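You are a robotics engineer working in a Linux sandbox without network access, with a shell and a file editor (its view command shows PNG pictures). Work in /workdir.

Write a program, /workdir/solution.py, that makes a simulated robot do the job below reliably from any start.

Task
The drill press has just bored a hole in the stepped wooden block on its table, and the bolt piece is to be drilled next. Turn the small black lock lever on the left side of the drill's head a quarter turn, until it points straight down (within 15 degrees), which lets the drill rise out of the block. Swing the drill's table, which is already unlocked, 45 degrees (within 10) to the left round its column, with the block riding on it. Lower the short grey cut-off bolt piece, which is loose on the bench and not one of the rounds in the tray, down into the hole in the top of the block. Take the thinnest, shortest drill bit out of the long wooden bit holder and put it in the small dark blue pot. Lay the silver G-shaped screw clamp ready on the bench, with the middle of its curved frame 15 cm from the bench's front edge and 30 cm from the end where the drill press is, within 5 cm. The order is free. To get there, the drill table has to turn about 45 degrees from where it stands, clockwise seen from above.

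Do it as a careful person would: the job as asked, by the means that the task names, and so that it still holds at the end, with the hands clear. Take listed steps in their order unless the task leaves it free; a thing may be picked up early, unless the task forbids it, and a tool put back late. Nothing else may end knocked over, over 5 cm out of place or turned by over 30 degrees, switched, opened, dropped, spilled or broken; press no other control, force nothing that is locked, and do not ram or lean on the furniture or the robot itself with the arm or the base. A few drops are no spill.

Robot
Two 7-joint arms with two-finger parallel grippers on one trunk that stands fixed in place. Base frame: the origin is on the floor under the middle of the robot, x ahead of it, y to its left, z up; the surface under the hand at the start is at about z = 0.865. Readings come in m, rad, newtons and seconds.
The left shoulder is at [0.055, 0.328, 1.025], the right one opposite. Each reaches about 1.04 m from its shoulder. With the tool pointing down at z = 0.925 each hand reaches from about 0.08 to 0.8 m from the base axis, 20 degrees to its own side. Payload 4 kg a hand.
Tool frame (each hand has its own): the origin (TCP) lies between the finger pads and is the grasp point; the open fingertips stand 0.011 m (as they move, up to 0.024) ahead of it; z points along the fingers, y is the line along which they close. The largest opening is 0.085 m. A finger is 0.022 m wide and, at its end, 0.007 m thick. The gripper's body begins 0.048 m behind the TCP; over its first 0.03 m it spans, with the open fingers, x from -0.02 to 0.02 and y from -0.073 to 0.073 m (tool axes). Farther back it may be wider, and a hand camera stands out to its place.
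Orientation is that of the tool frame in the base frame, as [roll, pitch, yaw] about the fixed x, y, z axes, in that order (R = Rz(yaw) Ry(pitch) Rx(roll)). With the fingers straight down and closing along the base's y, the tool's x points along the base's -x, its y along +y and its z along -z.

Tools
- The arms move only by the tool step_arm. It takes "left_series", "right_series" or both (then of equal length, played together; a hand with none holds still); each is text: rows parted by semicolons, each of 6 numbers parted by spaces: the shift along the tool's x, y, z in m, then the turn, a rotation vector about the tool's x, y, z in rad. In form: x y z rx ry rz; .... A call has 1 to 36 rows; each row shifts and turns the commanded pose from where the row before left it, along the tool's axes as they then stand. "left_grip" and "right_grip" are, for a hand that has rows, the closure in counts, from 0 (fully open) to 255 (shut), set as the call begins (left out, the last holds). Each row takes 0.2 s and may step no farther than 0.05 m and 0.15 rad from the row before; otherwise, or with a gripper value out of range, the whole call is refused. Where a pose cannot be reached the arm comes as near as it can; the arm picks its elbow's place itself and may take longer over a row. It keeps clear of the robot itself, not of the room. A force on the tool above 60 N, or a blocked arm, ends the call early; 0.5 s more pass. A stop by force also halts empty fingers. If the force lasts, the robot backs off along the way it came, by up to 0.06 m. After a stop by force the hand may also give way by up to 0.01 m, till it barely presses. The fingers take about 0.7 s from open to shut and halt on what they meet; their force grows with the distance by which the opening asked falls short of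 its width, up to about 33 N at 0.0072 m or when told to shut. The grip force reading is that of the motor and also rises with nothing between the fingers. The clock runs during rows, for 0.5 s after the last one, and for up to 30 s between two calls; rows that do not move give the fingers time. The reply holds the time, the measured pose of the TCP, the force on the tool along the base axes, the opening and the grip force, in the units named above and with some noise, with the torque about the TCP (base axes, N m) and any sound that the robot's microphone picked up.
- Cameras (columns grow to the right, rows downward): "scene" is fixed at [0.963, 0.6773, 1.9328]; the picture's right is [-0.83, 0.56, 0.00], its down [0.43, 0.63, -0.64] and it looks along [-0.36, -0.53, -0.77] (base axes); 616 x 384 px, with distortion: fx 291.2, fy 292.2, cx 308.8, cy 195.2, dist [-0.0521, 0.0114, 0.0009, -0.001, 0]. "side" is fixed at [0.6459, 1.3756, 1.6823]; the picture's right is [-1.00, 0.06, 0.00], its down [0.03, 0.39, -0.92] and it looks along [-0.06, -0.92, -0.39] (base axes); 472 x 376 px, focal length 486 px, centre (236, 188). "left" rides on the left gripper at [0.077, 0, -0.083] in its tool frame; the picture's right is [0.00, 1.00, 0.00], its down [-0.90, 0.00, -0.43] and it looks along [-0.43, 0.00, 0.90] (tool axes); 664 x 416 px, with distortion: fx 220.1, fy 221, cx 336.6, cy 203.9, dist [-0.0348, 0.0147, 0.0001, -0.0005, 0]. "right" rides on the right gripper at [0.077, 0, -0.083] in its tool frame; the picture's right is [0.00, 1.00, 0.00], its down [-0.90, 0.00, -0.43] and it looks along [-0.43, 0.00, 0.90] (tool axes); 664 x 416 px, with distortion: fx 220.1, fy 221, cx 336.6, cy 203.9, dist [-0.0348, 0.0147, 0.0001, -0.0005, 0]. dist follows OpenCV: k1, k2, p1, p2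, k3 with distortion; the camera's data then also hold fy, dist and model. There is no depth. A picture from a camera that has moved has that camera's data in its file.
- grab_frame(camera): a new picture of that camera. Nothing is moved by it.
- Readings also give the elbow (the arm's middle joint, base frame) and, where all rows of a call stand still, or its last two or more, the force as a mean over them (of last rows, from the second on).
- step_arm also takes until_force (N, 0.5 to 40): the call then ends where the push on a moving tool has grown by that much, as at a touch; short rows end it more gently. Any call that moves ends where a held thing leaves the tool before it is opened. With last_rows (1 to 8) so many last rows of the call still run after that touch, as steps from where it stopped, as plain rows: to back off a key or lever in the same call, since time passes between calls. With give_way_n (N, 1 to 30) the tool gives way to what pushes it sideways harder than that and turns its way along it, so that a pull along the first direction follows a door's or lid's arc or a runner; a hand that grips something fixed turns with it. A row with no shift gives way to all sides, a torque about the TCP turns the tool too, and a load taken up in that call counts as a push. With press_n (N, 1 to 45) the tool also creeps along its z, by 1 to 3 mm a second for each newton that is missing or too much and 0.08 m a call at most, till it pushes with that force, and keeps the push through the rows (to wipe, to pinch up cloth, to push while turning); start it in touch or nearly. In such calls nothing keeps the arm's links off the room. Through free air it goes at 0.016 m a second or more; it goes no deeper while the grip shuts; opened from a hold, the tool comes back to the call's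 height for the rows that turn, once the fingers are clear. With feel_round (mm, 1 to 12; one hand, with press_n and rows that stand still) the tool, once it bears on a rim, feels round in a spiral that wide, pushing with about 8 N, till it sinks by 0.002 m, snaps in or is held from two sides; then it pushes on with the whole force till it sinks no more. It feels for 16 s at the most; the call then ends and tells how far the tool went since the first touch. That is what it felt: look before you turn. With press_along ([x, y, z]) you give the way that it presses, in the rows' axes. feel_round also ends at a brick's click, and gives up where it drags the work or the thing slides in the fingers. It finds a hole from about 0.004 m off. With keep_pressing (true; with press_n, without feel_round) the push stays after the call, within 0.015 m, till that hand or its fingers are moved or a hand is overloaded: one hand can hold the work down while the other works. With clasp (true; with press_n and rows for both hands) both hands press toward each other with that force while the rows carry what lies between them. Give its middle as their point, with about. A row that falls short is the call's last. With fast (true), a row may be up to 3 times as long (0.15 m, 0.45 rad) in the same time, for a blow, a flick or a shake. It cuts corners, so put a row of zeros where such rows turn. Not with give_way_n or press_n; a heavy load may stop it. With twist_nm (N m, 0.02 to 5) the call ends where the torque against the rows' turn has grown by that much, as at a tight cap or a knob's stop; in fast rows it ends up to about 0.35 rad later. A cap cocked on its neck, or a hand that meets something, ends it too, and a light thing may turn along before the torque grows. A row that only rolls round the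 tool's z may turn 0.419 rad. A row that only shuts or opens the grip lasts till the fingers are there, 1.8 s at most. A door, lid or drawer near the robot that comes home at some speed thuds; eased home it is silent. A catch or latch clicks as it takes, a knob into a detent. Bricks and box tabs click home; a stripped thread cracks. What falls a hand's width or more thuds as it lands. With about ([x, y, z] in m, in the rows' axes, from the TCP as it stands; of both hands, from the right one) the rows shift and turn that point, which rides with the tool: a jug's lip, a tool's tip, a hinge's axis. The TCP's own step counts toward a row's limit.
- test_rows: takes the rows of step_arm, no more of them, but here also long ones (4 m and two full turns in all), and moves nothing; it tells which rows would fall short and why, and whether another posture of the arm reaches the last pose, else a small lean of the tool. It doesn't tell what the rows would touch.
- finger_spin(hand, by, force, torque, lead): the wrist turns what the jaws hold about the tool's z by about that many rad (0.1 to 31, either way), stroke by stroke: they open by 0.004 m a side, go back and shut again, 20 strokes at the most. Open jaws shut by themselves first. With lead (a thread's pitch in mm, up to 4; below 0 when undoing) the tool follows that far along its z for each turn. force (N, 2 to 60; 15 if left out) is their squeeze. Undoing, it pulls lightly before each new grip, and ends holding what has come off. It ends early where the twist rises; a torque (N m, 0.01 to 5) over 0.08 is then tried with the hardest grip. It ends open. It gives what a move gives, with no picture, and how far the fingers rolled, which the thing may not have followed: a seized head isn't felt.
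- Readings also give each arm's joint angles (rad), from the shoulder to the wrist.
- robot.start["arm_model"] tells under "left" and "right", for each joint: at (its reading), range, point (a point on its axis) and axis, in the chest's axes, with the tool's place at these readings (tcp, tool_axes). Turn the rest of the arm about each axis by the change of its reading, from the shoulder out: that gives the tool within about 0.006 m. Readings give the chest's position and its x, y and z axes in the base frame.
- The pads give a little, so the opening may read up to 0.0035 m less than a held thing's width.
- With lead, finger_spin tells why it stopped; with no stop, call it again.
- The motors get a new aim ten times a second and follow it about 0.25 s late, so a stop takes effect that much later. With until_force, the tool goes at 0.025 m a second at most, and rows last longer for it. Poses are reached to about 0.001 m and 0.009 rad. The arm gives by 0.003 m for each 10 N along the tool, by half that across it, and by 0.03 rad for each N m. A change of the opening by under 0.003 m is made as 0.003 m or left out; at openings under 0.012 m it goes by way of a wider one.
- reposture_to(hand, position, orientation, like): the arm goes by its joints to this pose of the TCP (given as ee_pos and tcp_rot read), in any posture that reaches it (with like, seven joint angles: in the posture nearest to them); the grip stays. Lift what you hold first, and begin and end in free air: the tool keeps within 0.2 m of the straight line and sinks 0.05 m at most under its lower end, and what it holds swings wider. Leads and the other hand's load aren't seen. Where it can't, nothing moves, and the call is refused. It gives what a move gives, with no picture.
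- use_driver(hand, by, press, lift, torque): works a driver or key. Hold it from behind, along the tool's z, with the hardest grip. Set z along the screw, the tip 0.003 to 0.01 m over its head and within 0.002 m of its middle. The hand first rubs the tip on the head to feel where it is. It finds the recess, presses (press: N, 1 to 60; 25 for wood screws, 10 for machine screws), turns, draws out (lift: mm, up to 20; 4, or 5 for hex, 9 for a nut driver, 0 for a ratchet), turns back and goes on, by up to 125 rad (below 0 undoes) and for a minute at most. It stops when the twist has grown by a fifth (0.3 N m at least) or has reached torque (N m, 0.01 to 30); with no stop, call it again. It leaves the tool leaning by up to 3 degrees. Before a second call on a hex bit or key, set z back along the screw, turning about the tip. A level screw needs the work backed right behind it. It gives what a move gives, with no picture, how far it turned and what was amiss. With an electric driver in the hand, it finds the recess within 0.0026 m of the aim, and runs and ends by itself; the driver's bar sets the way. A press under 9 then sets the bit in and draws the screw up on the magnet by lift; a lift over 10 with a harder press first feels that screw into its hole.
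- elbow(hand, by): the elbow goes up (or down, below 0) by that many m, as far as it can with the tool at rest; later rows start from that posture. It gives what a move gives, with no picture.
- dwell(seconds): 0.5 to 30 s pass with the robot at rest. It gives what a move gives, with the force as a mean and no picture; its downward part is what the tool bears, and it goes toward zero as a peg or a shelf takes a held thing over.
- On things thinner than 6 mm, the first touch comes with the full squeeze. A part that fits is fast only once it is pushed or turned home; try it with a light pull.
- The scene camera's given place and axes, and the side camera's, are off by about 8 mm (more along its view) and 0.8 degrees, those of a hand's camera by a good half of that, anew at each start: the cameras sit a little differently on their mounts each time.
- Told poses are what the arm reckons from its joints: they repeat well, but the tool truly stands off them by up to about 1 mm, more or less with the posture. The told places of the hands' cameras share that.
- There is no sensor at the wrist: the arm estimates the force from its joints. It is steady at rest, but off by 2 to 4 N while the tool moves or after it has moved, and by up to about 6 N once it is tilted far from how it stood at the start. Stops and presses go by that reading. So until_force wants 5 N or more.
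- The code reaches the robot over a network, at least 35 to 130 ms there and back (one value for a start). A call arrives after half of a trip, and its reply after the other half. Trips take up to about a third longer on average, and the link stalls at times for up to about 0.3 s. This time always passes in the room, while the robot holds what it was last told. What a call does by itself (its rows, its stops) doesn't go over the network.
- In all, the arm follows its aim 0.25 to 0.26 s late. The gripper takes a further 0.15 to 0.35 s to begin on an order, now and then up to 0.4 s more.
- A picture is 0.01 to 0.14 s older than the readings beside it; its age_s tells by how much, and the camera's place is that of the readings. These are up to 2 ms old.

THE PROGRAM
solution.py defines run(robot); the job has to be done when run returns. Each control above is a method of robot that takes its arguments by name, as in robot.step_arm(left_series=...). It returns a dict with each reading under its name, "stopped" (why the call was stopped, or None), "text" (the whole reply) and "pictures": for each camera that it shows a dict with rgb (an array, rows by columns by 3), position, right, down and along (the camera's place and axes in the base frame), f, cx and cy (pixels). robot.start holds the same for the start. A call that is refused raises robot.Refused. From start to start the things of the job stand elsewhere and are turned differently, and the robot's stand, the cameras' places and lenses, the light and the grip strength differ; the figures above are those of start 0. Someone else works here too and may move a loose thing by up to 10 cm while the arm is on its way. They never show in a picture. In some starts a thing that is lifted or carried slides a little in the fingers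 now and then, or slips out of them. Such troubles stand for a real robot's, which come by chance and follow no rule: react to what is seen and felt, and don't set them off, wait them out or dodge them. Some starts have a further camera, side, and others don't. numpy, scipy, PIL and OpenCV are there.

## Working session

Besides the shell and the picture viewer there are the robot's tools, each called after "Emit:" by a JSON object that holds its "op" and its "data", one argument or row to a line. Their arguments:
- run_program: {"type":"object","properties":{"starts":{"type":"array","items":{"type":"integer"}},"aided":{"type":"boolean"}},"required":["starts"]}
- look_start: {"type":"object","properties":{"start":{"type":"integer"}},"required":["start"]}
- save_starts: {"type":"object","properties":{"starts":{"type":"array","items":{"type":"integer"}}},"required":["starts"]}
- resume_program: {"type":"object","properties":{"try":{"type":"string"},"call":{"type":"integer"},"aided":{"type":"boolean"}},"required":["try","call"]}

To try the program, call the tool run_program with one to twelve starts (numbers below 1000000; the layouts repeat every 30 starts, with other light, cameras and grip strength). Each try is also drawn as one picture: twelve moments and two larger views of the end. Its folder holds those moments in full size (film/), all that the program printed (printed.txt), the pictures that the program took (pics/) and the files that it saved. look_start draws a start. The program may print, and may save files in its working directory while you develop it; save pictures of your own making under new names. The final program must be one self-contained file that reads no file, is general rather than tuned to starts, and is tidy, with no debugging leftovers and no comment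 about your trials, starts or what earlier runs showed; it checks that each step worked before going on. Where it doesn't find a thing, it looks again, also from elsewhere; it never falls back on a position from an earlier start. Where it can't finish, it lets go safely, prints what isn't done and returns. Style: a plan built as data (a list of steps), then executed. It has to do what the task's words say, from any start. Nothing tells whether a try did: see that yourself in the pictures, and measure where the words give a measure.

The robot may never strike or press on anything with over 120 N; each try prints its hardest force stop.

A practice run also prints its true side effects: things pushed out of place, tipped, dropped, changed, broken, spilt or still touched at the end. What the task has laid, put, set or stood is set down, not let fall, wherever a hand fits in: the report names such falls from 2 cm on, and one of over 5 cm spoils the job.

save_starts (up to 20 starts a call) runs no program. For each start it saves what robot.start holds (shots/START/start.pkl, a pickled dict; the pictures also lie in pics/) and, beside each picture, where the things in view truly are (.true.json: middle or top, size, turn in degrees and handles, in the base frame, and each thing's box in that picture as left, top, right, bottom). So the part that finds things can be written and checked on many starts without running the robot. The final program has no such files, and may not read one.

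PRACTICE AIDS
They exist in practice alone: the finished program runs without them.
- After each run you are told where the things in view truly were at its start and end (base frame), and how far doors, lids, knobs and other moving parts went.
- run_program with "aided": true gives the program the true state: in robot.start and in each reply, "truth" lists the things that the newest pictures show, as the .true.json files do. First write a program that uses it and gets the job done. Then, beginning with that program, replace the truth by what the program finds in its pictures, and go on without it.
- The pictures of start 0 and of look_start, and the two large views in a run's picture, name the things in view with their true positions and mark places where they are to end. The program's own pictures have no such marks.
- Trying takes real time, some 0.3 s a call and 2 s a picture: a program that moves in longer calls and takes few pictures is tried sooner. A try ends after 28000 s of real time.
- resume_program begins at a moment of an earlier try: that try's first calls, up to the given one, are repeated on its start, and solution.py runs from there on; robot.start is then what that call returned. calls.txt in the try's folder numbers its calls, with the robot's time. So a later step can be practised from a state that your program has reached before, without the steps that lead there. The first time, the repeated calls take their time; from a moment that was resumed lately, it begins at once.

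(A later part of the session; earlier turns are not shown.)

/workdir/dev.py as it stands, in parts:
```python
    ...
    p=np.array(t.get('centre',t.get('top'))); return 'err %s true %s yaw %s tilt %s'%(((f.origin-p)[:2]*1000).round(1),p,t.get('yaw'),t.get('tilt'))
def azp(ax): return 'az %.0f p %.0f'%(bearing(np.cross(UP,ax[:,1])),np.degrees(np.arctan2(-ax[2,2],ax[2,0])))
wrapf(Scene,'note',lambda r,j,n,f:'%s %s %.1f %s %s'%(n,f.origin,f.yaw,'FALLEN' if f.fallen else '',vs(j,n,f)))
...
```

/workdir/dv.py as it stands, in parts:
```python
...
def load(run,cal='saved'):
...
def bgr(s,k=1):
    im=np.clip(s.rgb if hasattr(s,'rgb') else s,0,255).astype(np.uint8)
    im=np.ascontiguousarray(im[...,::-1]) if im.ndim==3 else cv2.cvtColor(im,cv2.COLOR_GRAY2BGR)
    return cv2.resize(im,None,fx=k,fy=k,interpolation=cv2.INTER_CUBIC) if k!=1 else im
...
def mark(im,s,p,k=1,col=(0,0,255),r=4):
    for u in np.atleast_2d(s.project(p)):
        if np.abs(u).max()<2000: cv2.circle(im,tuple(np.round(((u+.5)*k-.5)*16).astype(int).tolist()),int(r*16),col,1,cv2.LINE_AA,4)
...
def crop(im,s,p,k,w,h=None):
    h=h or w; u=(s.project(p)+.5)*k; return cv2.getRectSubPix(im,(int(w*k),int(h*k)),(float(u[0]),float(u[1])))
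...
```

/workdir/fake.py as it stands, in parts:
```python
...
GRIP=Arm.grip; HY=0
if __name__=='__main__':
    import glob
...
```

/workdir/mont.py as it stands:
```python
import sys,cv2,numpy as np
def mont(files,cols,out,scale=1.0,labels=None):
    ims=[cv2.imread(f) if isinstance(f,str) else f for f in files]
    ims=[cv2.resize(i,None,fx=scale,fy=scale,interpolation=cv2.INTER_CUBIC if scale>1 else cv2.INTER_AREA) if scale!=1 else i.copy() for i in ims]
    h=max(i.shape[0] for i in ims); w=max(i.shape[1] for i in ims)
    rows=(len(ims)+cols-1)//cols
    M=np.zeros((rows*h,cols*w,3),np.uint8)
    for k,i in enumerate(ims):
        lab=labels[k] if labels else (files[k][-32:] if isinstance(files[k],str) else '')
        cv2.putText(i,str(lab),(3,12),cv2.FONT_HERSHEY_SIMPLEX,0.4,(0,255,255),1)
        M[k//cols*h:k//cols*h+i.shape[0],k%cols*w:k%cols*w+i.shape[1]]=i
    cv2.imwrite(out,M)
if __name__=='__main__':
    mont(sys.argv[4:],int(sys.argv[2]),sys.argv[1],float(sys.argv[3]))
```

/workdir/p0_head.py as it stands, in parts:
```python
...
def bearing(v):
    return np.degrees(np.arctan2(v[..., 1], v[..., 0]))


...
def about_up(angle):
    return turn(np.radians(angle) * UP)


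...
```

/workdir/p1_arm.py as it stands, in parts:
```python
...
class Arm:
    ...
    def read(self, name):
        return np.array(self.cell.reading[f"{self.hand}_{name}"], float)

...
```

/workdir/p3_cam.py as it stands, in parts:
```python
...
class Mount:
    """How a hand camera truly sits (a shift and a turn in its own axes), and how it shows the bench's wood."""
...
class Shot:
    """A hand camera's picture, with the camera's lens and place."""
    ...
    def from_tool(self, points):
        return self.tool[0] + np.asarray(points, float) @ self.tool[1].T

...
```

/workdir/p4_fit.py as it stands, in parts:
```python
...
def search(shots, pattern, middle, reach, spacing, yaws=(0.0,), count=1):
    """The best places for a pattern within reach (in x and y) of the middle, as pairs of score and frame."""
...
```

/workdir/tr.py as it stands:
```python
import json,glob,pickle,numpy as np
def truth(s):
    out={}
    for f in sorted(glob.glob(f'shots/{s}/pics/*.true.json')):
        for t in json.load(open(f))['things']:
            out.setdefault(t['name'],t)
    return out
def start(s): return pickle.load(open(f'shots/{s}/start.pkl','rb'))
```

```bash
cd /workdir && sed -n 150,431p p1_arm.py
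```

```text
        self.shoulder = self.chain.points[1]
        self.hold = None
        self.random = np.random.default_rng(0)
        self.mount = Mount()

    def read(self, name):
        return np.array(self.cell.reading[f"{self.hand}_{name}"], float)

    q = property(lambda self: self.read("joint angles"))
    place = property(lambda self: self.read("ee_pos"))
    axes = property(lambda self: Rotation.from_euler("xyz", self.read("tcp_rot")).as_matrix())
    opening = property(lambda self: float(self.read("grip_width")))
    other = property(lambda self: self.cell.arms[HANDS[self.hand == "left"]])
    foot = property(lambda self: self.place + self.axes @ self.hold.foot)
    has_slipped = property(lambda self: self.hold is not None and self.opening < self.hold.width / 2)

    def clearance(self, q, limits=Limits()):
        """Least gap between the arm in these postures and the room or the other arm."""
        shape, q = q.shape[:-1], q.reshape(-1, 7)
        hold = limits.hold or self.hold
        load = hold.balls if hold else np.zeros((0, 4))
        centres, radii = self.chain.balls(q, self.opening if limits.opening is None else limits.opening)
        points, _, tool = self.chain.forward(q)
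        centres = np.concatenate([points[:, 7:] + load[:, :3] @ np.swapaxes(tool, 1, 2), centres], 1)
        radii = np.r_[load[:, 3], radii]
        parts = {name: slice(len(load) + FINGER_BALLS, None) for name in limits.touch}
        parts.update({"tools": slice(-LINK_BALLS, None), self.hand: slice(2 - LINK_BALLS)})
        gap = np.full(len(q), 0.1)
        for name, solids in self.cell.room.items():
            part = parts.get(name, slice(None))
            for solid in solids:
                gap = np.minimum(gap, (solid.distance(centres[:, part]) - radii[part]).min(1))
        for centre, radius in () if limits.alone else self.other.body():
            gap = np.minimum(gap, (norm(centres - centre) - radii).min(1) - radius - 0.02)
        return gap.reshape(shape)

    def body(self):
        centres, radii = self.chain.balls(self.q, self.opening)
        return list(zip(centres[0], radii))

    def strain(self, path):
        """Cost of paths for nearing the joints' ends, a straight wrist or a twisted arm."""
        room = np.minimum(path - self.chain.low, self.chain.high - path)
        room[..., 3] = np.minimum(3 * (path[..., 3] - self.chain.low[3]), 2 * (self.chain.high[3] - path[..., 3]))
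        cost = 4 * np.maximum(0.4 - room, 0).sum(-1) + np.maximum(0.25 - np.abs(path[..., 5]), 0)
        cost += 0.08 * (path[..., [0, 2, 4, 6]] ** 2).sum(-1)
        return cost.max(1) + 0.3 * np.abs(np.diff(path, axis=1, prepend=path[:, :1])).max((1, 2))

    def seeds(self, places):
        """Random elbow-up postures that face these places."""
        q = np.array([0, 0.5, 0, 1.6, 0, 0.4, 0]) + self.random.normal(size=(len(places), 7)) * [
            0.4, 0.3, 0.7, 0.2, 0.9, 0.8, 1.0]
        q[:, 0] += np.radians(bearing(places - self.shoulder)) * self.chain.axes[0, 2]
        return np.clip(q, self.chain.low + 0.1, self.chain.high - 0.1)

    def trace(self, q, courses):
        """Postures along straight lines from each of q through its own list of poses, and whether they get there."""
        path, good = np.broadcast_to(q, (len(courses), 7))[:, None], np.ones(len(courses), bool)
        for poses in zip(*courses):
            places, axes = map(np.array, zip(*poses))
            points, _, tool = self.chain.forward(path[:, -1])
            swings = norm(turn_between(tool, axes))
            length = max(norm(places - points[:, 7]).max() / 0.025, swings.max() / 0.12)
            leg, reached = self.chain.follow(path[:, -1], places, axes, int(min(length, 22)) + 1)
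            path, good = np.concatenate([path, leg], 1), good & reached & (swings < 2.7)
        return path, good

    def price(self, q, ways, limits):
        """What it costs to go each way from its own first posture; infinite where it can't be done."""
        path, good = self.trace(q, [way.poses[1:] for way in ways])
        gap = np.full(len(ways), -1.0)
        if good.any():
            gap[good] = self.clearance(path[good], limits).min(1)
        cost = self.strain(path) + 60 * np.maximum(0.025 - gap, 0) + [way.cost for way in ways]
        good = gap > limits.margin
        if limits.onward and good.any():
            ahead, gets_there = self.trace(path[good, -1], [limits.onward] * good.sum())
            cost[good] += np.where(gets_there, 0.3 * self.strain(ahead), 4)
        return np.where(good, cost, np.inf)

    def rate(self, ways, limits):
        """For each way that this arm can go, in whatever posture, its cost, itself and its first posture."""
        tries = int(np.clip(400 // len(ways), 6, 40))
        places, axes = (np.repeat(part, tries, 0) for part in zip(*(way.poses[0] for way in ways)))
        q = self.seeds(places)
        q[::tries] = self.q
        q, left = self.chain.solve(places, axes, q, 25)
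        which, q = np.flatnonzero(left < 0.001) // tries, q[left < 0.001]
        if not len(q):
            return []
        cost = self.price(q, [ways[k] for k in which], limits) + 0.25 * np.abs(q - self.q).max(1)
        best = {}
        for i in np.argsort(cost)[:np.isfinite(cost).sum()]:
            best.setdefault(which[i], (float(cost[i]), ways[which[i]], q[i]))
        return list(best.values())

    def rank(self, ways, limits):
        """The few best ways, rated."""
        ways = [way for way in ways if all(self.chain.slack(*pose) > 0 for pose in way.poses)]
        ways, best = sorted(ways, key=lambda way: way.cost), []
        for first in range(0, len(ways), 50):
            if best and best[0][0] < ways[first].cost + 0.6:
                break
            best = sorted(best + self.rate(ways[first:first + 50], limits), key=lambda rated: rated[0])[:6]
        return best

    def detours(self, pose):
        """The pose itself, then poses above it, nearer to the shoulder and back along the fingers."""
        place, axes = pose
        home = unit(at_height(self.shoulder - place, 0))
        return [(place + up * UP + back * home - out * axes[:, 2], axes) for up, back, out in DETOURS]

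    def keeps_clear(self, path, margin):
        """Whether paths keep this gap, or near their ends as much of it as they can; also gives their gaps."""
        gap = self.clearance(path)
        tcp = self.chain.forward(path.reshape(-1, 7))[0][:, 7].reshape(len(path), -1, 3)
        ramps = [gap[:, [end]] + 0.2 * norm(tcp - tcp[:, [end]]) - 0.003 for end in (0, -1)]
        return (gap >= np.minimum(margin, np.minimum(*ramps))).all(1), gap

    def trip(self, ways, limits, detours):
        """The cheapest clear course of straight lines from here into one of the ways: its cost, poses and way."""
        trips = [([leave, enter, way.poses[0]], way) for way in ways for leave, enter in
                 product(self.detours((self.place, self.axes))[:detours], self.detours(way.poses[0])[:detours])]
        lead, good = self.trace(self.q, [course for course, _ in trips])
        trips, lead = [trip for trip, reached in zip(trips, good) if reached], lead[good]
        if not trips:
            return np.inf, None, None
        clear, gap = self.keeps_clear(lead, 0.012)
        length = [norm(np.diff([self.place] + [place for place, _ in course], axis=0)).sum() for course, _ in trips]
        cost = self.price(lead[:, -1], [way for _, way in trips], limits) + 0.3 * self.strain(lead)
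        cost += np.array(length) + 40 * np.maximum(np.minimum(gap[:, [0, -1]].min(1), 0.04) - gap.min(1), 0)
        cost[~clear] = np.inf
        return cost.min(), *trips[cost.argmin()]

    def swing_is_clear(self, first, second):
        """Whether the joints can run straight from one posture to another."""
        parts = np.linspace(0, 1, int(np.abs(second - first).max() / 0.05) + 3)[:, None]
        path = first + parts * (second - first)
        tcp = self.chain.forward(path)[0][:, 7]
        return (norm(tcp - tcp[0] - parts * (tcp[-1] - tcp[0])).max() < 0.16
                and tcp[:, 2].min() > min(tcp[0, 2], tcp[-1, 2]) - 0.035 and self.keeps_clear(path[None], 0.07)[0][0])

    def route(self, goal):
        """Postures that lead from here to the goal by clear swings of the joints, or none."""
        here = self.q
        if self.swing_is_clear(here, goal):
            return [goal]
        parts = self.random.uniform(size=(1200, 1))
        spread = self.random.normal(size=(1200, 7)) * self.random.uniform(0.1, 0.7, (1200, 1))
        stops = np.clip(here + parts * (goal - here) + spread, self.chain.low + 0.2, self.chain.high - 0.2)
        nodes = np.vstack([here, goal, stops[self.clearance(stops) > 0.085][:100]])
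        lengths = norm(nodes[:, None] - nodes) + 0.8
        checked = set()
        for _ in range(400):
            before = dijkstra(lengths, indices=1, return_predecessors=True)[1]
            if before[0] < 0:
                break
            chain = [0]
            while chain[-1] != 1:
                chain.append(before[chain[-1]])
            for a, b in zip(chain, chain[1:]):
                if (a, b) not in checked and not self.swing_is_clear(nodes[a], nodes[b]):
                    lengths[a, b] = lengths[b, a] = 0
                    break
                checked.add((a, b))
            else:
                return list(nodes[chain[1:]])
        return []

    def swing(self, posture):
        """Go to a posture by the joints; False if the robot refuses."""
        points, _, tool = self.chain.forward(posture)
        try:
            reply = self.cell.call("reposture_to", hand=self.hand, position=points[0, 7].tolist(), like=posture.tolist(),
                                   orientation=Rotation.from_matrix(tool[0]).as_euler("xyz").tolist())
        except self.cell.robot.Refused:
            return False
        if reply["stopped"]:
            raise Trouble(f"the {self.hand} arm was stopped: {reply['stopped']}")
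        return True

    def reposture(self, ways, limits):
        """Draw back into free air, and there swing the joints to a posture that suits one of the ways."""
        exits = self.detours((self.place, self.axes))
        path, good = self.trace(self.q, [[pose] for pose in exits])
        clear, gap = self.keeps_clear(path, 0.012)
        self.glide(exits[np.where(good & clear, gap[:, -1], -1).argmax()], contact=True)
        entries = [Way([pose, *way.poses], way.cost) for way in ways for pose in self.detours(way.poses[0])[1:]]
        postures = [(cost - 30 * self.clearance(q[None])[0], q) for cost, _, q in self.rank(entries, limits)]
        for _, posture in sorted(postures, key=lambda pair: pair[0])[:3]:
            stops = self.route(posture)
            if stops and all(self.swing(stop) for stop in stops):
                return

    def reach(self, ways, limits):
        """Go to the first pose of the best of these ways that can be got to, and give that way."""
        for leeway in (6.0 if self.hold else 2.5, 6.0, 30.0, 30.0):
            ranked = self.rank(ways, limits)
            if not ranked:
                continue
            best = [way for _, way, _ in ranked]
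            for detours, extra in ((1, 1.2), (len(DETOURS), leeway)):
                cost, course, way = self.trip(best, limits, detours)
                if cost < ranked[0][0] + extra:
                    with suppress(NoWay):
                        for pose in course:
                            if pose is course[-1] or norm(pose[0] - self.place) > 0.004:
                                self.glide(pose)
                        return way
                    break
            else:
                self.reposture(best, limits)
        raise NoWay(f"the {self.hand} arm finds no clear way")

    def step(self, rows, opening=None, **options):
        options[f"{self.hand}_series"] = ";".join(" ".join(f"{v:.5f}" for v in row) for row in rows)
        if opening is not None:
            options[f"{self.hand}_grip"] = int(round(255 * np.clip(1 - opening / FULL_OPENING, 0, 1)))
        return self.cell.call("step_arm", **options)

    def glide(self, *poses, pace=0.035, contact=False, **options):
        """Move the tool in straight lines through the poses, by at most pace in a row; True if nothing stopped it.

        Unless contact is expected, falling short of the last pose is trouble.
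        """
        place, axes, rows = self.place, self.axes, []
        for goal, goal_axes in poses:
            swing = turn_between(axes, goal_axes)
            count = int(max(norm(goal - place) / pace, norm(swing) / min(0.13, 5 * pace))) + 1
            rows += [np.r_[(goal - place) @ axes @ turn(swing * k / count), swing] / count for k in range(count)]
            place, axes = goal, goal_axes
        for first in range(0, len(rows), 36):
            stopped = self.step(rows[first:first + 36], **options)["stopped"]
            if stopped:
                break
        if self.hold and "left the tool" in (stopped or ""):
            return self.glide(poses[-1], pace=pace, contact=contact, **options)
        if not contact and (norm(self.place - place) > 0.012 or norm(turn_between(self.axes, axes)) > 0.08):
            raise Trouble(f"the {self.hand} arm was stopped: {stopped}") if stopped else NoWay("a pose is out of reach")
        return not stopped

    def shift(self, by, **options):
        return self.glide((self.place + by, self.axes), contact=True, **options)

    def feel(self, pose, force, pace=0.004):
        """Move slowly to a pose, or till something is touched; gives how far the tool still is from it."""
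        self.glide(pose, pace=pace, contact=True, until_force=force)
        return norm(self.place - pose[0])

    def grip(self, opening):
        """Set the fingers' opening, and give the opening that they come to."""
        if abs(self.opening - opening) > 0.002 or not opening:
            self.step([np.zeros(6)], opening)
        return self.opening

    def look(self):
        """A new picture from this hand's camera."""
        self.cell.call("dwell", seconds=0.5)
        picture = self.cell.call("grab_frame", camera=self.hand)["pictures"][self.hand]
        shot = Shot(picture, self.mount, (self.place, self.axes), self.opening, self.other.body())
        self.mount.add(shot)
        return shot

    def observe(self, ways):
        self.reach(ways, VIEWING)
        if not self.hold:
            self.grip(FULL_OPENING)
        return self.look()


VIEWING = Limits(FULL_OPENING, margin=0.02)


def vantages(target, distance, azimuth, pitch, leeway=1.0):
    """Ways to get a hand's camera to see the target from about this distance, along about this direction."""
    ways = []
    for scale, aside, steeper in product((1, 0.85, 1.2, 1.45), (0, -15, 15, -35, 35, -60, 60), (0, -12, 12, 25)):
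        sight = azimuth + leeway * aside, pitch + leeway * steeper
        axes = aim(sight[0], sight[1] - CAMERA_TILT + 6)
        camera = target - scale * distance * aim(*sight)[:, 2]
        ways.append(Way([(camera - axes @ CAMERA_PLACE, axes)], 4 * abs(scale - 1) + abs(aside) / 30 + abs(steeper) / 14))
    return ways
```

```bash
cd /workdir && awk '/===== lower the bolt/,/===== put the bit/' runs/021_start66/log.txt | cut -c1-260 | head -90; tail -12 runs/021_start66/log.txt | cut -c1-220
```

```text
[100 208s] ===== lower the bolt into the hole
[100 208s]   best_hold bolt ('left', 50) cpu0.8
[101 214s] step l [ 0.6504 -0.1153  1.0812] F [-0.2 -0.5  0.5] w 0.0317 f0 {'left_grip': 160}  
[102 218s] step l [0.4334 0.1631 0.9593] F [-0.6 -0.1  0.8] w 0.0317 f0   
[103 218s] step l [0.435  0.1626 0.9584] F [-1.2 -1.5  1.2] w 0.0317 f0   
[103 218s]   reach l 30 ways az -72 p 50 cost 0.0 q [-1.   1.  -1.7  2.1  0.9  0.7  0.2] cpu0.5
[105 220s] look insert_bolt/pick/pick/is_still_there
[105 220s]   fit 1.00 d=[1.1 0.7 0. ] 0.0 cpu0.1
[105 220s]   fit 0.56 d=[-1.  -0.6  0. ] 0.0 cpu0.0
[105 220s]   likeness 0.96 cpu0.0
[105 220s]   recheck ok cpu0.1
[105 220s]   note bolt [0.4509 0.1135 0.865 ] 0.0  err [-0.1 -2.5] true [0.451 0.116 0.878] yaw 17.0 tilt 0 cpu0.0
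[106 226s] step l [0.449  0.1194 0.9043] F [-1.8 -0.8  2.3] w 0.0317 f0 {'until_force': 9}  
[108 227s] look insert_bolt/pick/pick/is_still_there
[108 227s]   fit 0.95 d=[-0.2  0.5  0. ] 0.0 cpu0.1
[108 227s]   fit 0.63 d=[-0.2  0.2  0. ] 0.0 cpu0.0
[108 227s]   likeness 1.00 cpu0.0
[108 227s]   recheck ok cpu0.1
[108 227s]   note bolt [0.4505 0.1142 0.865 ] 0.0  err [-0.5 -1.8] true [0.451 0.116 0.878] yaw 17.0 tilt 0 cpu0.0
[109 258s] step l [0.4491 0.1196 0.9045] F [-1.9 -0.3  2. ] w 0.0092 f31 {'left_grip': 255}  
[110 261s]   HELD bolt [-14.  -1.  23.] vs foot [ 0.  2. 13.] tilt 0 yaw 19.0 w 0.0092 T 
[110 261s] step l [0.4491 0.1197 0.9492] F [-0.6 -0.6  0.1] w 0.0092 f32   
[111 265s]   HELD bolt [-14.  -1.  22.] vs foot [ 0.  2. 13.] tilt 1 yaw 16.0 w 0.0092 T 
[111 265s] step l [ 0.6722 -0.136   1.0972] F [-0.1 -2.7  1.3] w 0.0092 f31   
[112 266s]   HELD bolt [-14.  -2.  22.] vs foot [ 1.  3. 13.] tilt 0 yaw 15.0 w 0.0092 T 
[112 266s] step l [ 0.6717 -0.1364  1.0972] F [-0.4 -0.9  1.1] w 0.0092 f32   
[112 266s]   reach l 24 ways az -75 p 50 cost 0.0 q [ 0.2  1.1 -1.4  0.6  0.9  1.3  0.5] cpu0.2
[113 267s]   HELD bolt [-14.  -1.  22.] vs foot [ 1.  3. 14.] tilt 0 yaw 15.0 w 0.0092 T 
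[114 267s]   HELD bolt [-14.  -1.  22.] vs foot [ 1.  3. 14.] tilt 0 yaw 15.0 w 0.0092 T 
[114 267s] look insert_bolt
[114 267s]   fit 0.58 d=[-1.3  0.7  0. ] -0.2 cpu0.1
[114 267s]   note block [ 0.6793 -0.1702  1.033 ] -44.6  err [-0.7 -2.2] true [ 0.68  -0.168  1.009] yaw -134.0 tilt None cpu0.0
[115 271s]   HELD bolt [-14.  -1.  22.] vs foot [ 0.  2. 14.] tilt 1 yaw 15.0 w 0.0092 T 
[115 271s] step l [ 0.6779 -0.1647  1.0819] F [-0.6  0.2  1.9] w 0.0092 f32   
[116 273s]   HELD bolt [-14.  -2.  22.] vs foot [ 1.  3. 13.] tilt 1 yaw 15.0 w 0.0092 T 
[116 273s] step l [ 0.6775 -0.165   1.0733] F [-2.1 -0.2  3.2] w 0.0092 f32 {'until_force': 6} stopped in row 9 (left hand): the force on the tool changed by as much as was asked; the commanded pose now lies on the row's line, as far along as the tool got {'st
[117 290s]   HELD bolt [-16.  -1.  18.] vs foot [-1.  6. 16.] tilt 23 yaw 23.0 w 0.0092 T 
[117 290s]   MOVED block [ 0.68  -0.168  1.009] -> [ 0.678 -0.159  1.009] tilt None yaw -130.0
[117 290s] step l [ 0.6782 -0.1632  1.0677] F [-2.6 -3.1  8.6] w 0.0092 f32 {'press_n': 8, 'feel_round': 2}  {'the left tool went since the first touch': [0.001, 0.0019, -0.006]}
[118 321s]   HELD bolt [-15.  -1.  18.] vs foot [-0.  5. 16.] tilt 24 yaw 24.0 w 0.0092 T 
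[118 321s]   MOVED block [ 0.678 -0.159  1.009] -> [ 0.671 -0.158  1.009] tilt None yaw -124.0
[118 321s] step l [ 0.6797 -0.1616  1.0843] F [-0.6  0.8  1.6] w 0.0092 f32   
[119 324s]   HELD bolt [-15.  -1.  19.] vs foot [ 0.  5. 15.] tilt 23 yaw 24.0 w 0.0092 T 
[119 324s] step l [ 0.6705 -0.1375  1.0983] F [-1.   0.6  1.2] w 0.0092 f32   
[120 324s]   HELD bolt [-15.  -1.  18.] vs foot [-0.  6. 16.] tilt 23 yaw 24.0 w 0.0092 T 
[120 324s] step l [ 0.6699 -0.1355  1.0978] F [-0.7 -1.3  0.5] w 0.0092 f32   
[120 324s]   reach l 24 ways az -75 p 50 cost 0.0 q [ 0.2  1.  -1.3  0.6  0.8  1.2  0.5] cpu0.2
[121 326s]   HELD bolt [-15.  -1.  19.] vs foot [-0.  5. 15.] tilt 23 yaw 24.0 w 0.0092 T 
[122 326s]   HELD bolt [-15.  -1.  19.] vs foot [-0.  5. 15.] tilt 23 yaw 24.0 w 0.0092 T 
[122 326s] look insert_bolt
[122 326s]   fit 0.25 d=[-8.   1.1  0. ] 2.9 cpu0.1
[122 326s]   note block [ 0.6713 -0.1692  1.033 ] -41.7  err [  0.3 -11.2] true [ 0.671 -0.158  1.009] yaw -124.0 tilt None cpu0.0
[123 330s]   HELD bolt [-15.  -1.  19.] vs foot [ 0.  5. 15.] tilt 22 yaw 25.0 w 0.0092 T 
[123 330s] step l [ 0.6696 -0.1637  1.0823] F [ 0.4 -1.2  1. ] w 0.0092 f32   
[124 332s]   HELD bolt [-15.  -1.  18.] vs foot [-0.  6. 15.] tilt 22 yaw 25.0 w 0.0092 T 
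[124 332s] step l [ 0.6697 -0.1632  1.072 ] F [-0.9 -1.1  2.4] w 0.0092 f32 {'until_force': 6} stopped in row 9 (left hand): the force on the tool changed by as much as was asked; the commanded pose now lies on the row's line, as far along as the tool got {'st
[125 350s]   HELD bolt [-15.  -1.  11.] vs foot [-2. 10. 22.] tilt 60 yaw 21.0 w 0.0092 T 
[125 350s]   MOVED block [ 0.671 -0.158  1.009] -> [ 0.671 -0.148  1.009] tilt None yaw -120.0
[125 350s] step l [ 0.6744 -0.162   1.0598] F [-0.6 -0.7 10.7] w 0.0092 f32 {'press_n': 8, 'feel_round': 3}  {'the left tool went since the first touch': [0.0047, 0.0012, -0.0125]}
[126 352s]   MOVED bolt [ 0.674 -0.158  1.042] -> [ 0.67  -0.161  1.039] tilt 90 yaw 8.0
[126 352s] step l [ 0.6744 -0.162   1.0598] F [ 0.2 -0.3  1.9] w 0.0240 f0 {'left_grip': 185}  
[127 353s] step l [ 0.6754 -0.161   1.0969] F [ 0.1 -1.   0.6] w 0.0240 f0   
[127 353s]   note bolt [ 0.6713 -0.1692  1.009 ] 0.0  err [ 1.3 -8.2] true [ 0.67  -0.161  1.039] yaw 8.0 tilt 90 cpu0.0
[128 356s] step l [ 0.5802 -0.0882  1.1086] F [-1.2 -0.7  1.5] w 0.0240 f0   
[129 357s] step l [ 0.5805 -0.0881  1.1088] F [-1.1 -0.7  1.2] w 0.0240 f0   
[129 357s]   reach l 112 ways az -42 p 30 cost 0.0 q [ 0.4  0.3 -0.3  1.8  0.8  0.  -0.7] cpu0.1
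[130 359s] step l [ 0.5805 -0.0881  1.1087] F [-1.  -0.5  1.3] w 0.0847 f0 {'left_grip': 0}  
[132 360s] look insert_bolt/see_bolt/see_table
[133 365s] step l [ 0.642  -0.1118  1.0814] F [-1.7 -1.   0.8] w 0.0847 f0   
[134 366s] step l [ 0.6418 -0.1137  1.0825] F [-0.7 -0.9  2.3] w 0.0847 f0   
[134 366s]   reach l 112 ways az -62 p 53 cost 0.0 q [ 0.1  0.8 -1.   1.   0.6  1.   0.2] cpu0.1
[136 367s] look insert_bolt/see_bolt/see_table
[136 367s]   note block [ 0.6658 -0.177   1.033 ] -37.7  err [ -5.2 -29. ] true [ 0.671 -0.148  1.009] yaw -120.0 tilt None cpu0.0
[136 367s]   note table [ 0.7814 -0.2513  0.865 ] -39.9  err [ 0.4 -1.3] now 40.7 cpu0.0
[136 367s]   fit 0.47 d=[ 5.3 25.9  0. ] 8.2 cpu0.1
[136 367s]   fit 0.52 d=[-0.   0.2  0. ] -0.3 cpu0.1
[136 367s]   note block [ 0.6711 -0.1509  1.033 ] -29.8  err [ 0.1 -2.9] true [ 0.671 -0.148  1.009] yaw -120.0 tilt None cpu0.0
[136 367s]   shows_bolt False cpu0.0
[137 372s] step l [ 0.5672 -0.1729  1.1655] F [0.5 0.2 1.8] w 0.0847 f0   
[138 373s] step l [ 0.5677 -0.172   1.1661] F [ 0.7 -0.6  0.8] w 0.0847 f0   
[138 373s]   reach l 112 ways az 2 p 48 cost 1.2 q [ 0.9  0.8 -0.3  0.6  0.9  1.5 -1.1] cpu0.1
[140 375s] look insert_bolt/see_bolt/seek/views_of
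[141 378s] step l [ 0.5678 -0.1566  1.1665] F [-0.9 -0.5  1.5] w 0.0847 f0   
[142 379s] step l [ 0.5685 -0.1563  1.1664] F [-0.2 -1.5  0.8] w 0.0847 f0   
[142 379s]   reach l 112 ways az -7 p 48 cost 0.0 q [ 0.8  0.6 -0.4  0.9  0.9  1.3 -1.1] cpu0.1
[144 380s] look insert_bolt/see_bolt/seek/views_of
[144 380s]   sightings bolt n=2 -0.17@[ 0.64  -0.282  0.896]F -0.32@[ 0.723 -0.084  1.009]F -0.42@[ 0.716 -0.094  1.009] cpu2.0
[144 380s]   sightings bolt n=2 -0.10@[ 0.816 -0.05   0.865]F -0.17@[ 0.64  -0.282  0.896]F -0.17@[ 0.584 -0.159  0.987] cpu6.3
[145 393s] step l [ 0.535  -0.2168  0.9778] F [ 1.9 -0.4  2.5] w 0.0847 f0   
[146 394s] step l [ 0.536  -0.2175  0.9785] F [-0.1  0.   1.2] w 0.0847 f0   
[584 1262s]   reach r 112 ways az 69 p 48 cost 0.8 q [ 2.2 -1.1  0.6  2.3 -2.2 -1.2  2.5] cpu0.9
[586 1263s] look lay_clamp/seek/views_of
[587 1266s] step r [ 0.2459 -0.0725  1.0218] F [ 0.7  2.1 -0.9] w 0.0847 f0   
[588 1267s] step r [ 0.2465 -0.0724  1.0218] F [ 0.2  1.8 -0.9] w 0.0847 f0   
[588 1267s]   reach r 112 ways az 25 p 48 cost 0.0 q [ 1.5 -0.2 -0.1  2.4 -2.2 -0.8  1.4] cpu0.1
[590 1268s] look lay_clamp/seek/views_of
[590 1268s]   sightings clamp n=2 0.17@[ 0.342 -0.033  0.865] cpu0.2
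[590 1268s]   note clamp [ 0.342  -0.0325  0.865 ] 0.2  err [1.  0.5] true [ 0.341 -0.033  0.877] yaw -90.0 tilt 0 cpu0.0
[590 1268s] ===== get the hands clear
[591 1276s] step r [ 0.3693 -0.782   1.1745] F [-2.1  2.7 -0.2] w 0.0847 f0   
[592 1278s] step r [ 0.3697 -0.7828  1.1747] F [-1.6  2.2  0.1] w 0.0847 f0   
[592 1278s]   reach r 24 ways az -50 p 45 cost 0.0 q [ 1.3 -1.1  0.8  1.7 -1.5 -1.7  2.2] cpu0.5
```

```bash
cd /workdir && sed -n 1,149p p1_arm.py | grep -n "class Hold" -A32; grep -n "def aim" -A10 p0_head.py; grep -n "def fingertip_reach" -A5 p*.py; grep -n "^CAMERA" p*.py; cat p2_cell.py
```

```text
110:class Hold:
111-    """How a thing sits in the fingers. Its foot and the balls that cover it are given in the tool's axes.
112-
113-    The thing stands as it should when the hand has this pitch. Each of the grasps that give this
114-    hold is the foot's place and the hand's azimuth in the thing's own frame, the hand's tilt, and a cost.
115-    """
116-    name: str
117-    width: float
118-    foot: np.ndarray
119-    pitch: float
120-    balls: np.ndarray
121-    grasps: list
122-    cost: float = 0.0
123-    foot_is_free: bool = True
124-
125-    def pose(self, point, azimuth, tilt=0.0):
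126-        """The tool's pose that has the thing's foot at this point."""
127-        axes = aim(azimuth, self.pitch + tilt)
128-        return point - axes @ self.foot, axes
129-
130-
131-@dataclass
132-class Limits:
133-    """The fingers' opening along a way, what they and their load may touch, what they hold, the least gap,
134-    the poses that the arm should be able to go on to, and whether the other arm is out of the way by then."""
135-    opening: float = None
136-    touch: tuple = ()
137-    hold: Hold = None
138-    margin: float = 0.004
139-    onward: tuple = ()
140-    alone: bool = False
141-
142-
72:def aim(azimuth, pitch, roll=0.0):
73-    """Tool axes with the fingers along azimuth, pitch below level, the camera on top."""
74-    p = np.radians(pitch)
75-    z = heading(azimuth) * np.cos(p) - UP * np.sin(p)
76-    x = heading(azimuth) * np.sin(p) + UP * np.cos(p)
77-    return np.stack([x, np.cross(z, x), z], 1) @ about_up(roll)
78-
79-
80-def corners(*spans):
81-    """All points that take one value from each span."""
82-    return np.array(list(product(*spans)), float)
p1_arm.py:18:def fingertip_reach(opening):
p1_arm.py-19-    """How far the fingertips stand ahead of the TCP."""
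p1_arm.py-20-    return 0.024 - 0.013 * (opening / FULL_OPENING) ** 2
p1_arm.py-21-
p1_arm.py-22-
p1_arm.py-23-def hand_balls(opening):
p1_arm.py:6:CAMERA_PLACE = np.array([0.077, 0.0, -0.083])
p1_arm.py:7:CAMERA_TILT = 25.5


class Cell:
    """The robot, its newest readings, and the solids that its arms keep clear of."""

    def __init__(self, robot):
        self.robot = robot
        self.reading = robot.start
        self.arms = {hand: Arm(self, hand) for hand in HANDS}
        self.parked = set()
        self.room = {hand: [rod(Frame(at_height(arm.chain.points[0], 0)), 0.06, 0, arm.shoulder[2] + 0.06)]
                     for hand, arm in self.arms.items()}
        trunk = Frame(np.zeros(3))
        self.room["mast"] = [rod(trunk.moved((-0.02, 0, 0)), 0.045, 0, 1.8),
                             Solid(trunk, (-0.13, -0.13, 1.56), (0.16, 0.13, 1.85))]

    def call(self, control, **arguments):
        reply = getattr(self.robot, control)(**arguments)
        if "t" in reply:
            self.reading = reply
        for arm in self.arms.values():
            if arm.has_slipped:
                raise Trouble(f"the {arm.hold.name} slipped out of the fingers")
        return reply

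    def park(self, arm):
        """Get an arm out to its own side, clear of the bench and of the other arm's work."""
        if arm not in self.parked:
            arm.reach([Way([(arm.shoulder + out * heading(arm.side * swing) + 0.15 * UP, aim(arm.side * azimuth, pitch))])
                       for out, swing, azimuth, pitch in product((0.45, 0.55), (45, 55), (-10, 20, 50), (45, 70))],
                      Limits(margin=0.03))
            self.parked.add(arm)

    def use(self, arm):
        """Make room for an arm to work."""
        self.park(arm.other)
        self.parked.discard(arm)
        return arm

    def cheapest(self, plans):
        """The arm and the key of the plan that suit each other best, or None.

        A plan lists pairs of ways and limits. While an arm holds something, the other one is not asked.
        """
        best, least = None, np.inf
        arms = [arm for arm in self.arms.values() if arm.hold] or sorted(self.arms.values(), key=lambda arm: arm in self.parked)
        for (key, plan), arm in product(plans.items(), arms):
            cost = 0.6 * (arm in self.parked)
            for ways, limits in plan:
                ranked = arm.rank(ways, replace(limits, alone=True)) if cost + min((way.cost for way in ways), default=np.inf) < least else []
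                cost += ranked[0][0] if ranked else np.inf
            if cost < least:
                best, least = (arm, key), cost
        return best

    def choose(self, *plan):
        """Make room for the arm that suits a plan best, and give it."""
        best = self.cheapest({None: plan})
        if not best:
            raise NoWay("neither arm finds a clear way")
        return self.use(best[0])

    def observe(self, *views):
        """A picture from each view that can be got to, by one hand if it can do them all."""
        best = self.cheapest({None: [(ways, VIEWING) for ways in views]})
        shots = []
        for ways in views:
            with suppress(NoWay):
                shots.append((self.use(best[0]) if best else self.choose((ways, VIEWING))).observe(ways))
        if not shots:
            raise NoWay("neither hand gets to a place to look from")
        return shots
```

```bash
cd /workdir && grep -nE "=====|TROUBLE|shows_bolt|MOVED|CRASH|REFUSED" runs/021_start66/log.txt | cut -c1-200 | tail -42; cat runs/021_start66/printed.txt | tail -12 | cut -c1-300
```

```text
2:[0 0s] ===== find the bench
5:[4 2s] ===== find the things
61:[41 60s] ===== turn the lock lever down
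105:[71 136s] ===== have the bolt within reach
121:[79 148s] ===== swing the table
131:[87 180s]   MOVED block [ 0.652 -0.261  1.009] -> [ 0.671 -0.181  1.009] tilt None yaw -127.0
133:[88 184s]   MOVED block [ 0.671 -0.181  1.009] -> [ 0.68  -0.168  1.009] tilt None yaw -134.0
155:[100 208s] ===== lower the bolt into the hole
192:[117 290s]   MOVED block [ 0.68  -0.168  1.009] -> [ 0.678 -0.159  1.009] tilt None yaw -130.0
195:[118 321s]   MOVED block [ 0.678 -0.159  1.009] -> [ 0.671 -0.158  1.009] tilt None yaw -124.0
212:[125 350s]   MOVED block [ 0.671 -0.158  1.009] -> [ 0.671 -0.148  1.009] tilt None yaw -120.0
214:[126 352s]   MOVED bolt [ 0.674 -0.158  1.042] -> [ 0.67  -0.161  1.039] tilt 90 yaw 8.0
232:[136 367s]   shows_bolt False cpu0.0
319:[211 519s] TROUBLE the bolt is not to be seen
320:[211 519s] ===== have the bolt within reach
334:[219 536s]   shows_bolt False cpu0.0
426:[298 698s] TROUBLE neither arm finds a clear way
427:[298 698s] ===== have the bolt within reach
441:[306 715s]   shows_bolt False cpu0.0
532:[384 874s] TROUBLE neither arm finds a clear way
533:[384 874s] ===== have the bolt within reach
551:[395 902s]   shows_bolt False cpu0.0
637:[469 1048s] TROUBLE neither arm finds a clear way
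638:[469 1048s] ===== have the bolt within reach
652:[477 1067s]   shows_bolt True cpu0.1
657:[477 1067s] ===== swing the table
663:[482 1081s]   MOVED bolt [ 0.67  -0.161  1.039] -> [ 0.677 -0.153  1.039] tilt 90 yaw 4.0
664:[482 1081s]   MOVED block [ 0.671 -0.148  1.009] -> [ 0.679 -0.14   1.009] tilt None yaw -124.0
684:[493 1094s] ===== put the bit in the pot
763:[544 1183s]   MOVED bit [1.034 0.132 0.904] -> [1.023 0.132 0.896] tilt 151 yaw 48.0
779:[554 1195s] ===== lay the clamp ready
837:[590 1268s] ===== get the hands clear
lower the bolt into the hole: the bolt is not to be seen
have the bolt within reach: neither arm finds a clear way
have the bolt within reach: neither arm finds a clear way
have the bolt within reach: neither arm finds a clear way
undone []
```

```bash
cd /workdir && python3 -c "
import tr
t=tr.truth(0)
for k in t:
    if 'block' in k or 'bolt' in k: print(k,t[k])
"; ls runs | tr '\n' ' '; grep -l "look insert_bolt$" runs/*/log.txt | wc -l
```

```text
cut-off bolt piece {'name': 'cut-off bolt piece', 'centre': [0.656, -0.183, 0.878], 'size': [0.01, 0.01, 0.027], 'yaw': -9.0, 'tilt': 0, 'foot_top_z': [0.865, 0.892], 'box': [83, 282, 101, 295]}
holding block bore {'name': 'holding block bore', 'top': [0.652, -0.311, 1.009], 'size': [0.01, 0.01], 'yaw': -90.0}
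split holding block {'name': 'split holding block', 'centre': [0.652, -0.305, 1.01], 'size': [0.172, 0.052, 0.047], 'yaw': -90.0, 'tilt': 0, 'foot_top_z': [0.987, 1.034], 'box': [-20, 340, -1, 365]}
003_start0 004_start0 005_start0 006_start0 007_start0 008_start0 009_start0 009_start10 009_start17 010_start0 011_start0 012_start0 013_start0 014_start0 015_start1 015_start2 015_start3 015_start4 015_start5 015_start6 016_start0 016_start18 016_start26 016_start7 017_start23 017_start26 017_start3 017_start7 018_start38 018_start39 018_start41 019_start39 020_start12 020_start16 021_start60 021_start61 021_start62 021_start63 021_start64 021_start65 021_start66 021_start67 021_start68 021_start70 20
```

```bash
cd /workdir && cat > t33.py <<'E'
from dv import *
import re
out=[]
for d in sorted(glob.glob('runs/*/log.txt')):
    L=open(d).read().split('\n'); run=d.split('/')[1]
    idx=[i for i,l in enumerate(L) if l.endswith('look insert_bolt')]
    if not idx: continue
    try: shots=[s for s in load(run) if getattr(s,'tag','').endswith(' insert_bolt')]
    except Exception as e: print(run,e); continue
    for i,s in zip(idx,shots):
        blk=next(l for l in L[i:] if 'note block' in l)
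        est=np.array(re.search(r'block \[(.*?)\]',blk).group(1).split(),float); yaw=float(re.search(r'\] (\S+)',blk[blk.index('note'):]).group(1))
        steps=[l for l in L[i:i+14] if '] step ' in l]
        P=[np.array(re.search(r'step . \[(.*?)\]',l).group(1).split(),float) for l in steps[:3]]
        fr='feel_round' in steps[2]
        end=P[2] if fr else P[1]
        az=bearing(np.cross(UP,s.tool[1][:,1])); R=about_up(az)
        pitch=np.degrees(np.arctan2(-s.tool[1][2,2],s.tool[1][2,0]))
        t=(s.truth or {}).get('holding block bore'); b=(s.truth or {}).get('cut-off bolt piece')
        print(run,s.hand[0],'az %.0f p %.0f'%(az,pitch),'touch' if fr else 'clean','went',((end-P[0])@R*1000).round(1),'hole err',t and ((est-t['top'])@R*1000)[:2].round(1),'bolt in tool',b and ((b['centre']-s.tool[0])@s.tool[1]*1000).round(1),'mount',(s.mount.error*1000).round(1))
        out.append(dict(run=run,shot=s,est=est,yaw=yaw,P=P,touch=fr))
        s.mount.shots=[]
pickle.dump([(o['run'],o['shot'].__dict__,o['est'],o['yaw'],o['P'],o['touch']) for o in out],open('holes.pkl','wb'))
E
python3 t33.py
```

```text
010_start0 r az -45 p 50 touch went [ 4.6  1.3 -2.9] hole err [-0.9  1.1] bolt in tool [-12.    0.3  24.1] mount [ 4.5  1.5  3.5 -2.5  3.9 -1. ]
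010_start0 r az -45 p 50 touch went [ -2.8   0.5 -18.5] hole err [-0.4  0.4] bolt in tool [-11.2   0.2  24.7] mount [ 4.5  1.5  3.5 -2.5  3.9 -1. ]
015_start1 r az -60 p 50 touch went [  0.   -2.8 -18. ] hole err [-1.9  0.7] bolt in tool [-9.5  0.5 25.1] mount [-3.8 -2.2 -5.9  2.2  5.7 -1.4]
015_start3 l az -60 p 50 touch went [ -2.5  -3.4 -19.5] hole err [-1.4  1. ] bolt in tool [-12.6   0.5  26.5] mount [-0.9 -0.8  4.8  2.1 -5.7  8.1]
015_start4 r az -60 p 50 touch went [ -3.5   0.2 -11.6] hole err [-3.2  0.6] bolt in tool [-10.1   0.3  25.2] mount [-0.9 -0.9  5.2 -1.7 -0.9  4.1]
016_start0 r az -45 p 50 touch went [  1.1  -3.8 -24.4] hole err [-0.4  1.5] bolt in tool [-12.    0.2  25.5] mount [ 4.4  1.6  2.7 -2.4  3.8 -1.4]
016_start0 r az -45 p 50 clean went [ 0.   0.1 44.7] hole err [-0.9  1.3] bolt in tool [-12.3  -0.2  25.2] mount [ 4.4  1.6  2.7 -2.4  3.8 -1.4]
016_start18 r az -45 p 50 touch went [ -2.5  -2.  -21.7] hole err [-0.7 -1.1] bolt in tool [-11.5   0.1  24.2] mount [-0.3  3.   2.7 -0.2  3.2 -5.5]
016_start18 r az -45 p 49 clean went [-0.1 -0.1 44.9] hole err [2.1 1.7] bolt in tool [-11.8  -0.2  23.9] mount [-0.3  3.   2.7 -0.2  3.2 -5.5]
016_start26 r az -45 p 50 clean went [ -0.6   0.3 -22.2] hole err [0.8 0.1] bolt in tool [-12.2  -0.1  23.4] mount [-4.8  2.7 -9.2 -4.6  5.1 -4. ]
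016_start26 r az -45 p 50 clean went [-0.9  0.1 45.2] hole err [0.8 0.1] bolt in tool [-12.    0.1  24.3] mount [-4.8  2.7 -9.2 -4.6  5.1 -4. ]
016_start7 r az -45 p 50 touch went [ -3.2   2.3 -22.5] hole err [0.6 1.4] bolt in tool [-12.1   0.9  24.7] mount [ -0.3   0.9 -13.3  -8.1   1.8  -1. ]
016_start7 r az -44 p 50 clean went [ 1.  -0.7 45.3] hole err [ 2.  -1.4] bolt in tool [-10.9   0.6  24.3] mount [ -0.3   0.9 -13.3  -8.1   1.8  -1. ]
017_start26 r az -60 p 50 touch went [  1.3   1.4 -23.1] hole err [0.3 0.9] bolt in tool [-11.8   0.2  23.2] mount [-5.   2.6 -9.4 -4.8  5.6 -3.5]
017_start26 r az -61 p 50 clean went [ 2.3 -2.1 40. ] hole err [-1.1 -0.1] bolt in tool [-12.2   0.4  23.4] mount [-5.   2.6 -9.4 -4.8  5.6 -3.5]
017_start7 r az -60 p 50 touch went [ -2.7   1.7 -18.5] hole err [0.9 1. ] bolt in tool [-11.8  -0.4  24.3] mount [ -0.3  -0.2 -13.1 -10.3   1.7  -0.5]
017_start7 r az -61 p 50 clean went [-0.2  0.3 44.6] hole err [ 3.9 -1.8] bolt in tool [-11.4   0.3  23.6] mount [ -0.3  -0.2 -13.1 -10.3   1.7  -0.5]
020_start12 r az -45 p 7 touch went [  1.   -1.7 -27.3] hole err [-0.6  0.9] bolt in tool [-12.9   0.2  23.8] mount [ 0.9  2.2  2.7 -5.3 -5.4 -7. ]
021_start60 r az -60 p 50 touch went [ -1.2  -1.6 -23.2] hole err [0.2 0.3] bolt in tool [-11.8   0.   24.3] mount [ 3.8 -1.8  7.7 -1.7 -1.3  2. ]
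021_start61 r az -60 p 50 touch went [  2.9  -2.7 -23.6] hole err [-1.5  1.3] bolt in tool [-11.   -0.3  24.9] mount [-0.9  1.9 -3.7 -7.7 -5.5 -1.5]
021_start62 r az -45 p 50 touch went [ -1.9  -2.6 -22.7] hole err [-1.1  0.1] bolt in tool [-10.2   0.2  24.5] mount [-2.3 -2.7 -2.8  9.6 -0.   3.7]
021_start63 r az -60 p 50 touch went [ -3.4   2.  -23.4] hole err [0.4 1.4] bolt in tool [-11.9  -0.4  24.2] mount [-4.3 -0.3  2.1 -5.4  3.7  0.8]
021_start64 r az -75 p -0 touch went [ -0.1   2.7 -14. ] hole err [ 2.1 -0. ] bolt in tool [-10.3   0.4  19.5] mount [ 0.4  1.9 -4.9 -9.2 -5.1  6. ]
021_start64 r az -60 p -0 touch went [ -0.2  -5.4 -12.9] hole err [ 1.5 -1.1] bolt in tool [-10.5   0.5  19.6] mount [ 0.4  1.9 -4.9 -9.2 -5.1  6. ]
021_start64 r az -60 p -0 touch went [ -3.6   4.4 -24.9] hole err [ 2.5 -0.7] bolt in tool [-9.4 -0.3 19.3] mount [ 0.4  1.9 -4.9 -9.2 -5.1  6. ]Traceback (most recent call last):
  File "/workdir/t33.py", line 15, in <module>
    fr='feel_round' in steps[2]
                       ~~~~~^^^
IndexError: list index out of range
```

```bash
cd /workdir && sed -i 's/    fr=.feel_round. in steps\[2\]/    X/; s/        steps=\[l for l in L\[i:i+14\] if .\] step . in l\]/        steps=[l for l in L[i:i+34] if "] step " in l]\n        if len(steps)<3: continue/' t33.py && sed -i "s/^    *X$/        fr='feel_round' in steps[2]/" t33.py && sed -i 's/^pickle.dump.*/pickle.dump([(o["run"],o["shot"].__dict__|{"mount":o["shot"].mount.__dict__},o["est"],o["yaw"],o["P"],o["touch"]) for o in out],open("holes.pkl","wb"))/' t33.py && python3 t33.py | tail -8 | cut -c1-150
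cat > t34.py <<'E'
from dv import *
def holes():
    out=[]
    for run,d,est,yaw,P,touch in pickle.load(open('holes.pkl','rb')):
        s=Shot.__new__(Shot); s.__dict__.update(d); m=Mount(); m.__dict__.update(d['mount']); s.mount=m
        out.append((run,s,est,yaw,P,touch))
    return out
if __name__=='__main__':
    ims=[]; seen=set()
    for run,s,est,yaw,P,touch in holes():
        if run in seen and run[-2:] not in('66',): continue
        seen.add(run)
        k=4; im=bgr(s,k); pitch=np.degrees(np.arctan2(-s.tool[1][2,2],s.tool[1][2,0]))
        h=HOLDS['bolt'][0][0] if pitch>20 else HOLDS['bolt'][1][0]
        top=s.from_tool(h.foot+BOLT_LENGTH*UP@aim(0,h.pitch))
        mark(im,s,top,k,r=2); mark(im,s,est,k,(0,255,0),2)
        c=crop(im,s,(top+est)/2 if pitch>20 else top,k,64,100); cv2.putText(c,run[2:3]+run[9:],(2,14),0,.5,(0,255,255),1); ims.append(c)
    ims=ims[:18]; ims+=[ims[0]*0]*(18-len(ims))
    cv2.imwrite('v.png',np.vstack([np.hstack(ims[i:i+6]) for i in(0,6,12)]))
E
python3 t34.py
```

```text
021_start63 r az -60 p 50 touch went [ -3.4   2.  -23.4] hole err [0.4 1.4] bolt in tool [-11.9  -0.4  24.2] mount [-4.3 -0.3  2.1 -5.4  3.7  0.8]
021_start64 r az -75 p -0 touch went [ -0.1   2.7 -14. ] hole err [ 2.1 -0. ] bolt in tool [-10.3   0.4  19.5] mount [ 0.4  1.9 -4.9 -9.2 -5.1  6. ]
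021_start64 r az -60 p -0 touch went [ -0.2  -5.4 -12.9] hole err [ 1.5 -1.1] bolt in tool [-10.5   0.5  19.6] mount [ 0.4  1.9 -4.9 -9.2 -5.1  6. ]
021_start64 r az -60 p -0 touch went [ -3.6   4.4 -24.9] hole err [ 2.5 -0.7] bolt in tool [-9.4 -0.3 19.3] mount [ 0.4  1.9 -4.9 -9.2 -5.1  6. ]
021_start66 l az -75 p 50 touch went [ -1.4   0.7 -14.2] hole err [ 1.9 -1.2] bolt in tool [-13.8  -1.3  21.7] mount [ 1.   5.  -0.3  3.7  0.1 -2.5]
021_start66 l az -75 p 50 touch went [ -0.4   5.1 -22.5] hole err [10.9 -2.6] bolt in tool [-15.3  -0.9  19.3] mount [ 1.   5.  -0.3  3.7  0.1 -2.5]
021_start67 r az -45 p 50 touch went [ -2.1  -3.1 -22. ] hole err [-1.2 -0.1] bolt in tool [-11.6  -0.7  23.7] mount [ 4.9  2.4 -8.9 -9.6  2.9 -3.6]
021_start68 l az -75 p 50 touch went [  1.2  -3.4 -23.5] hole err [-1.8  0.5] bolt in tool [-10.5   0.5  24.3] mount [ 3.7  0.1 -4.4  4.8  0.6 -3.4]
```

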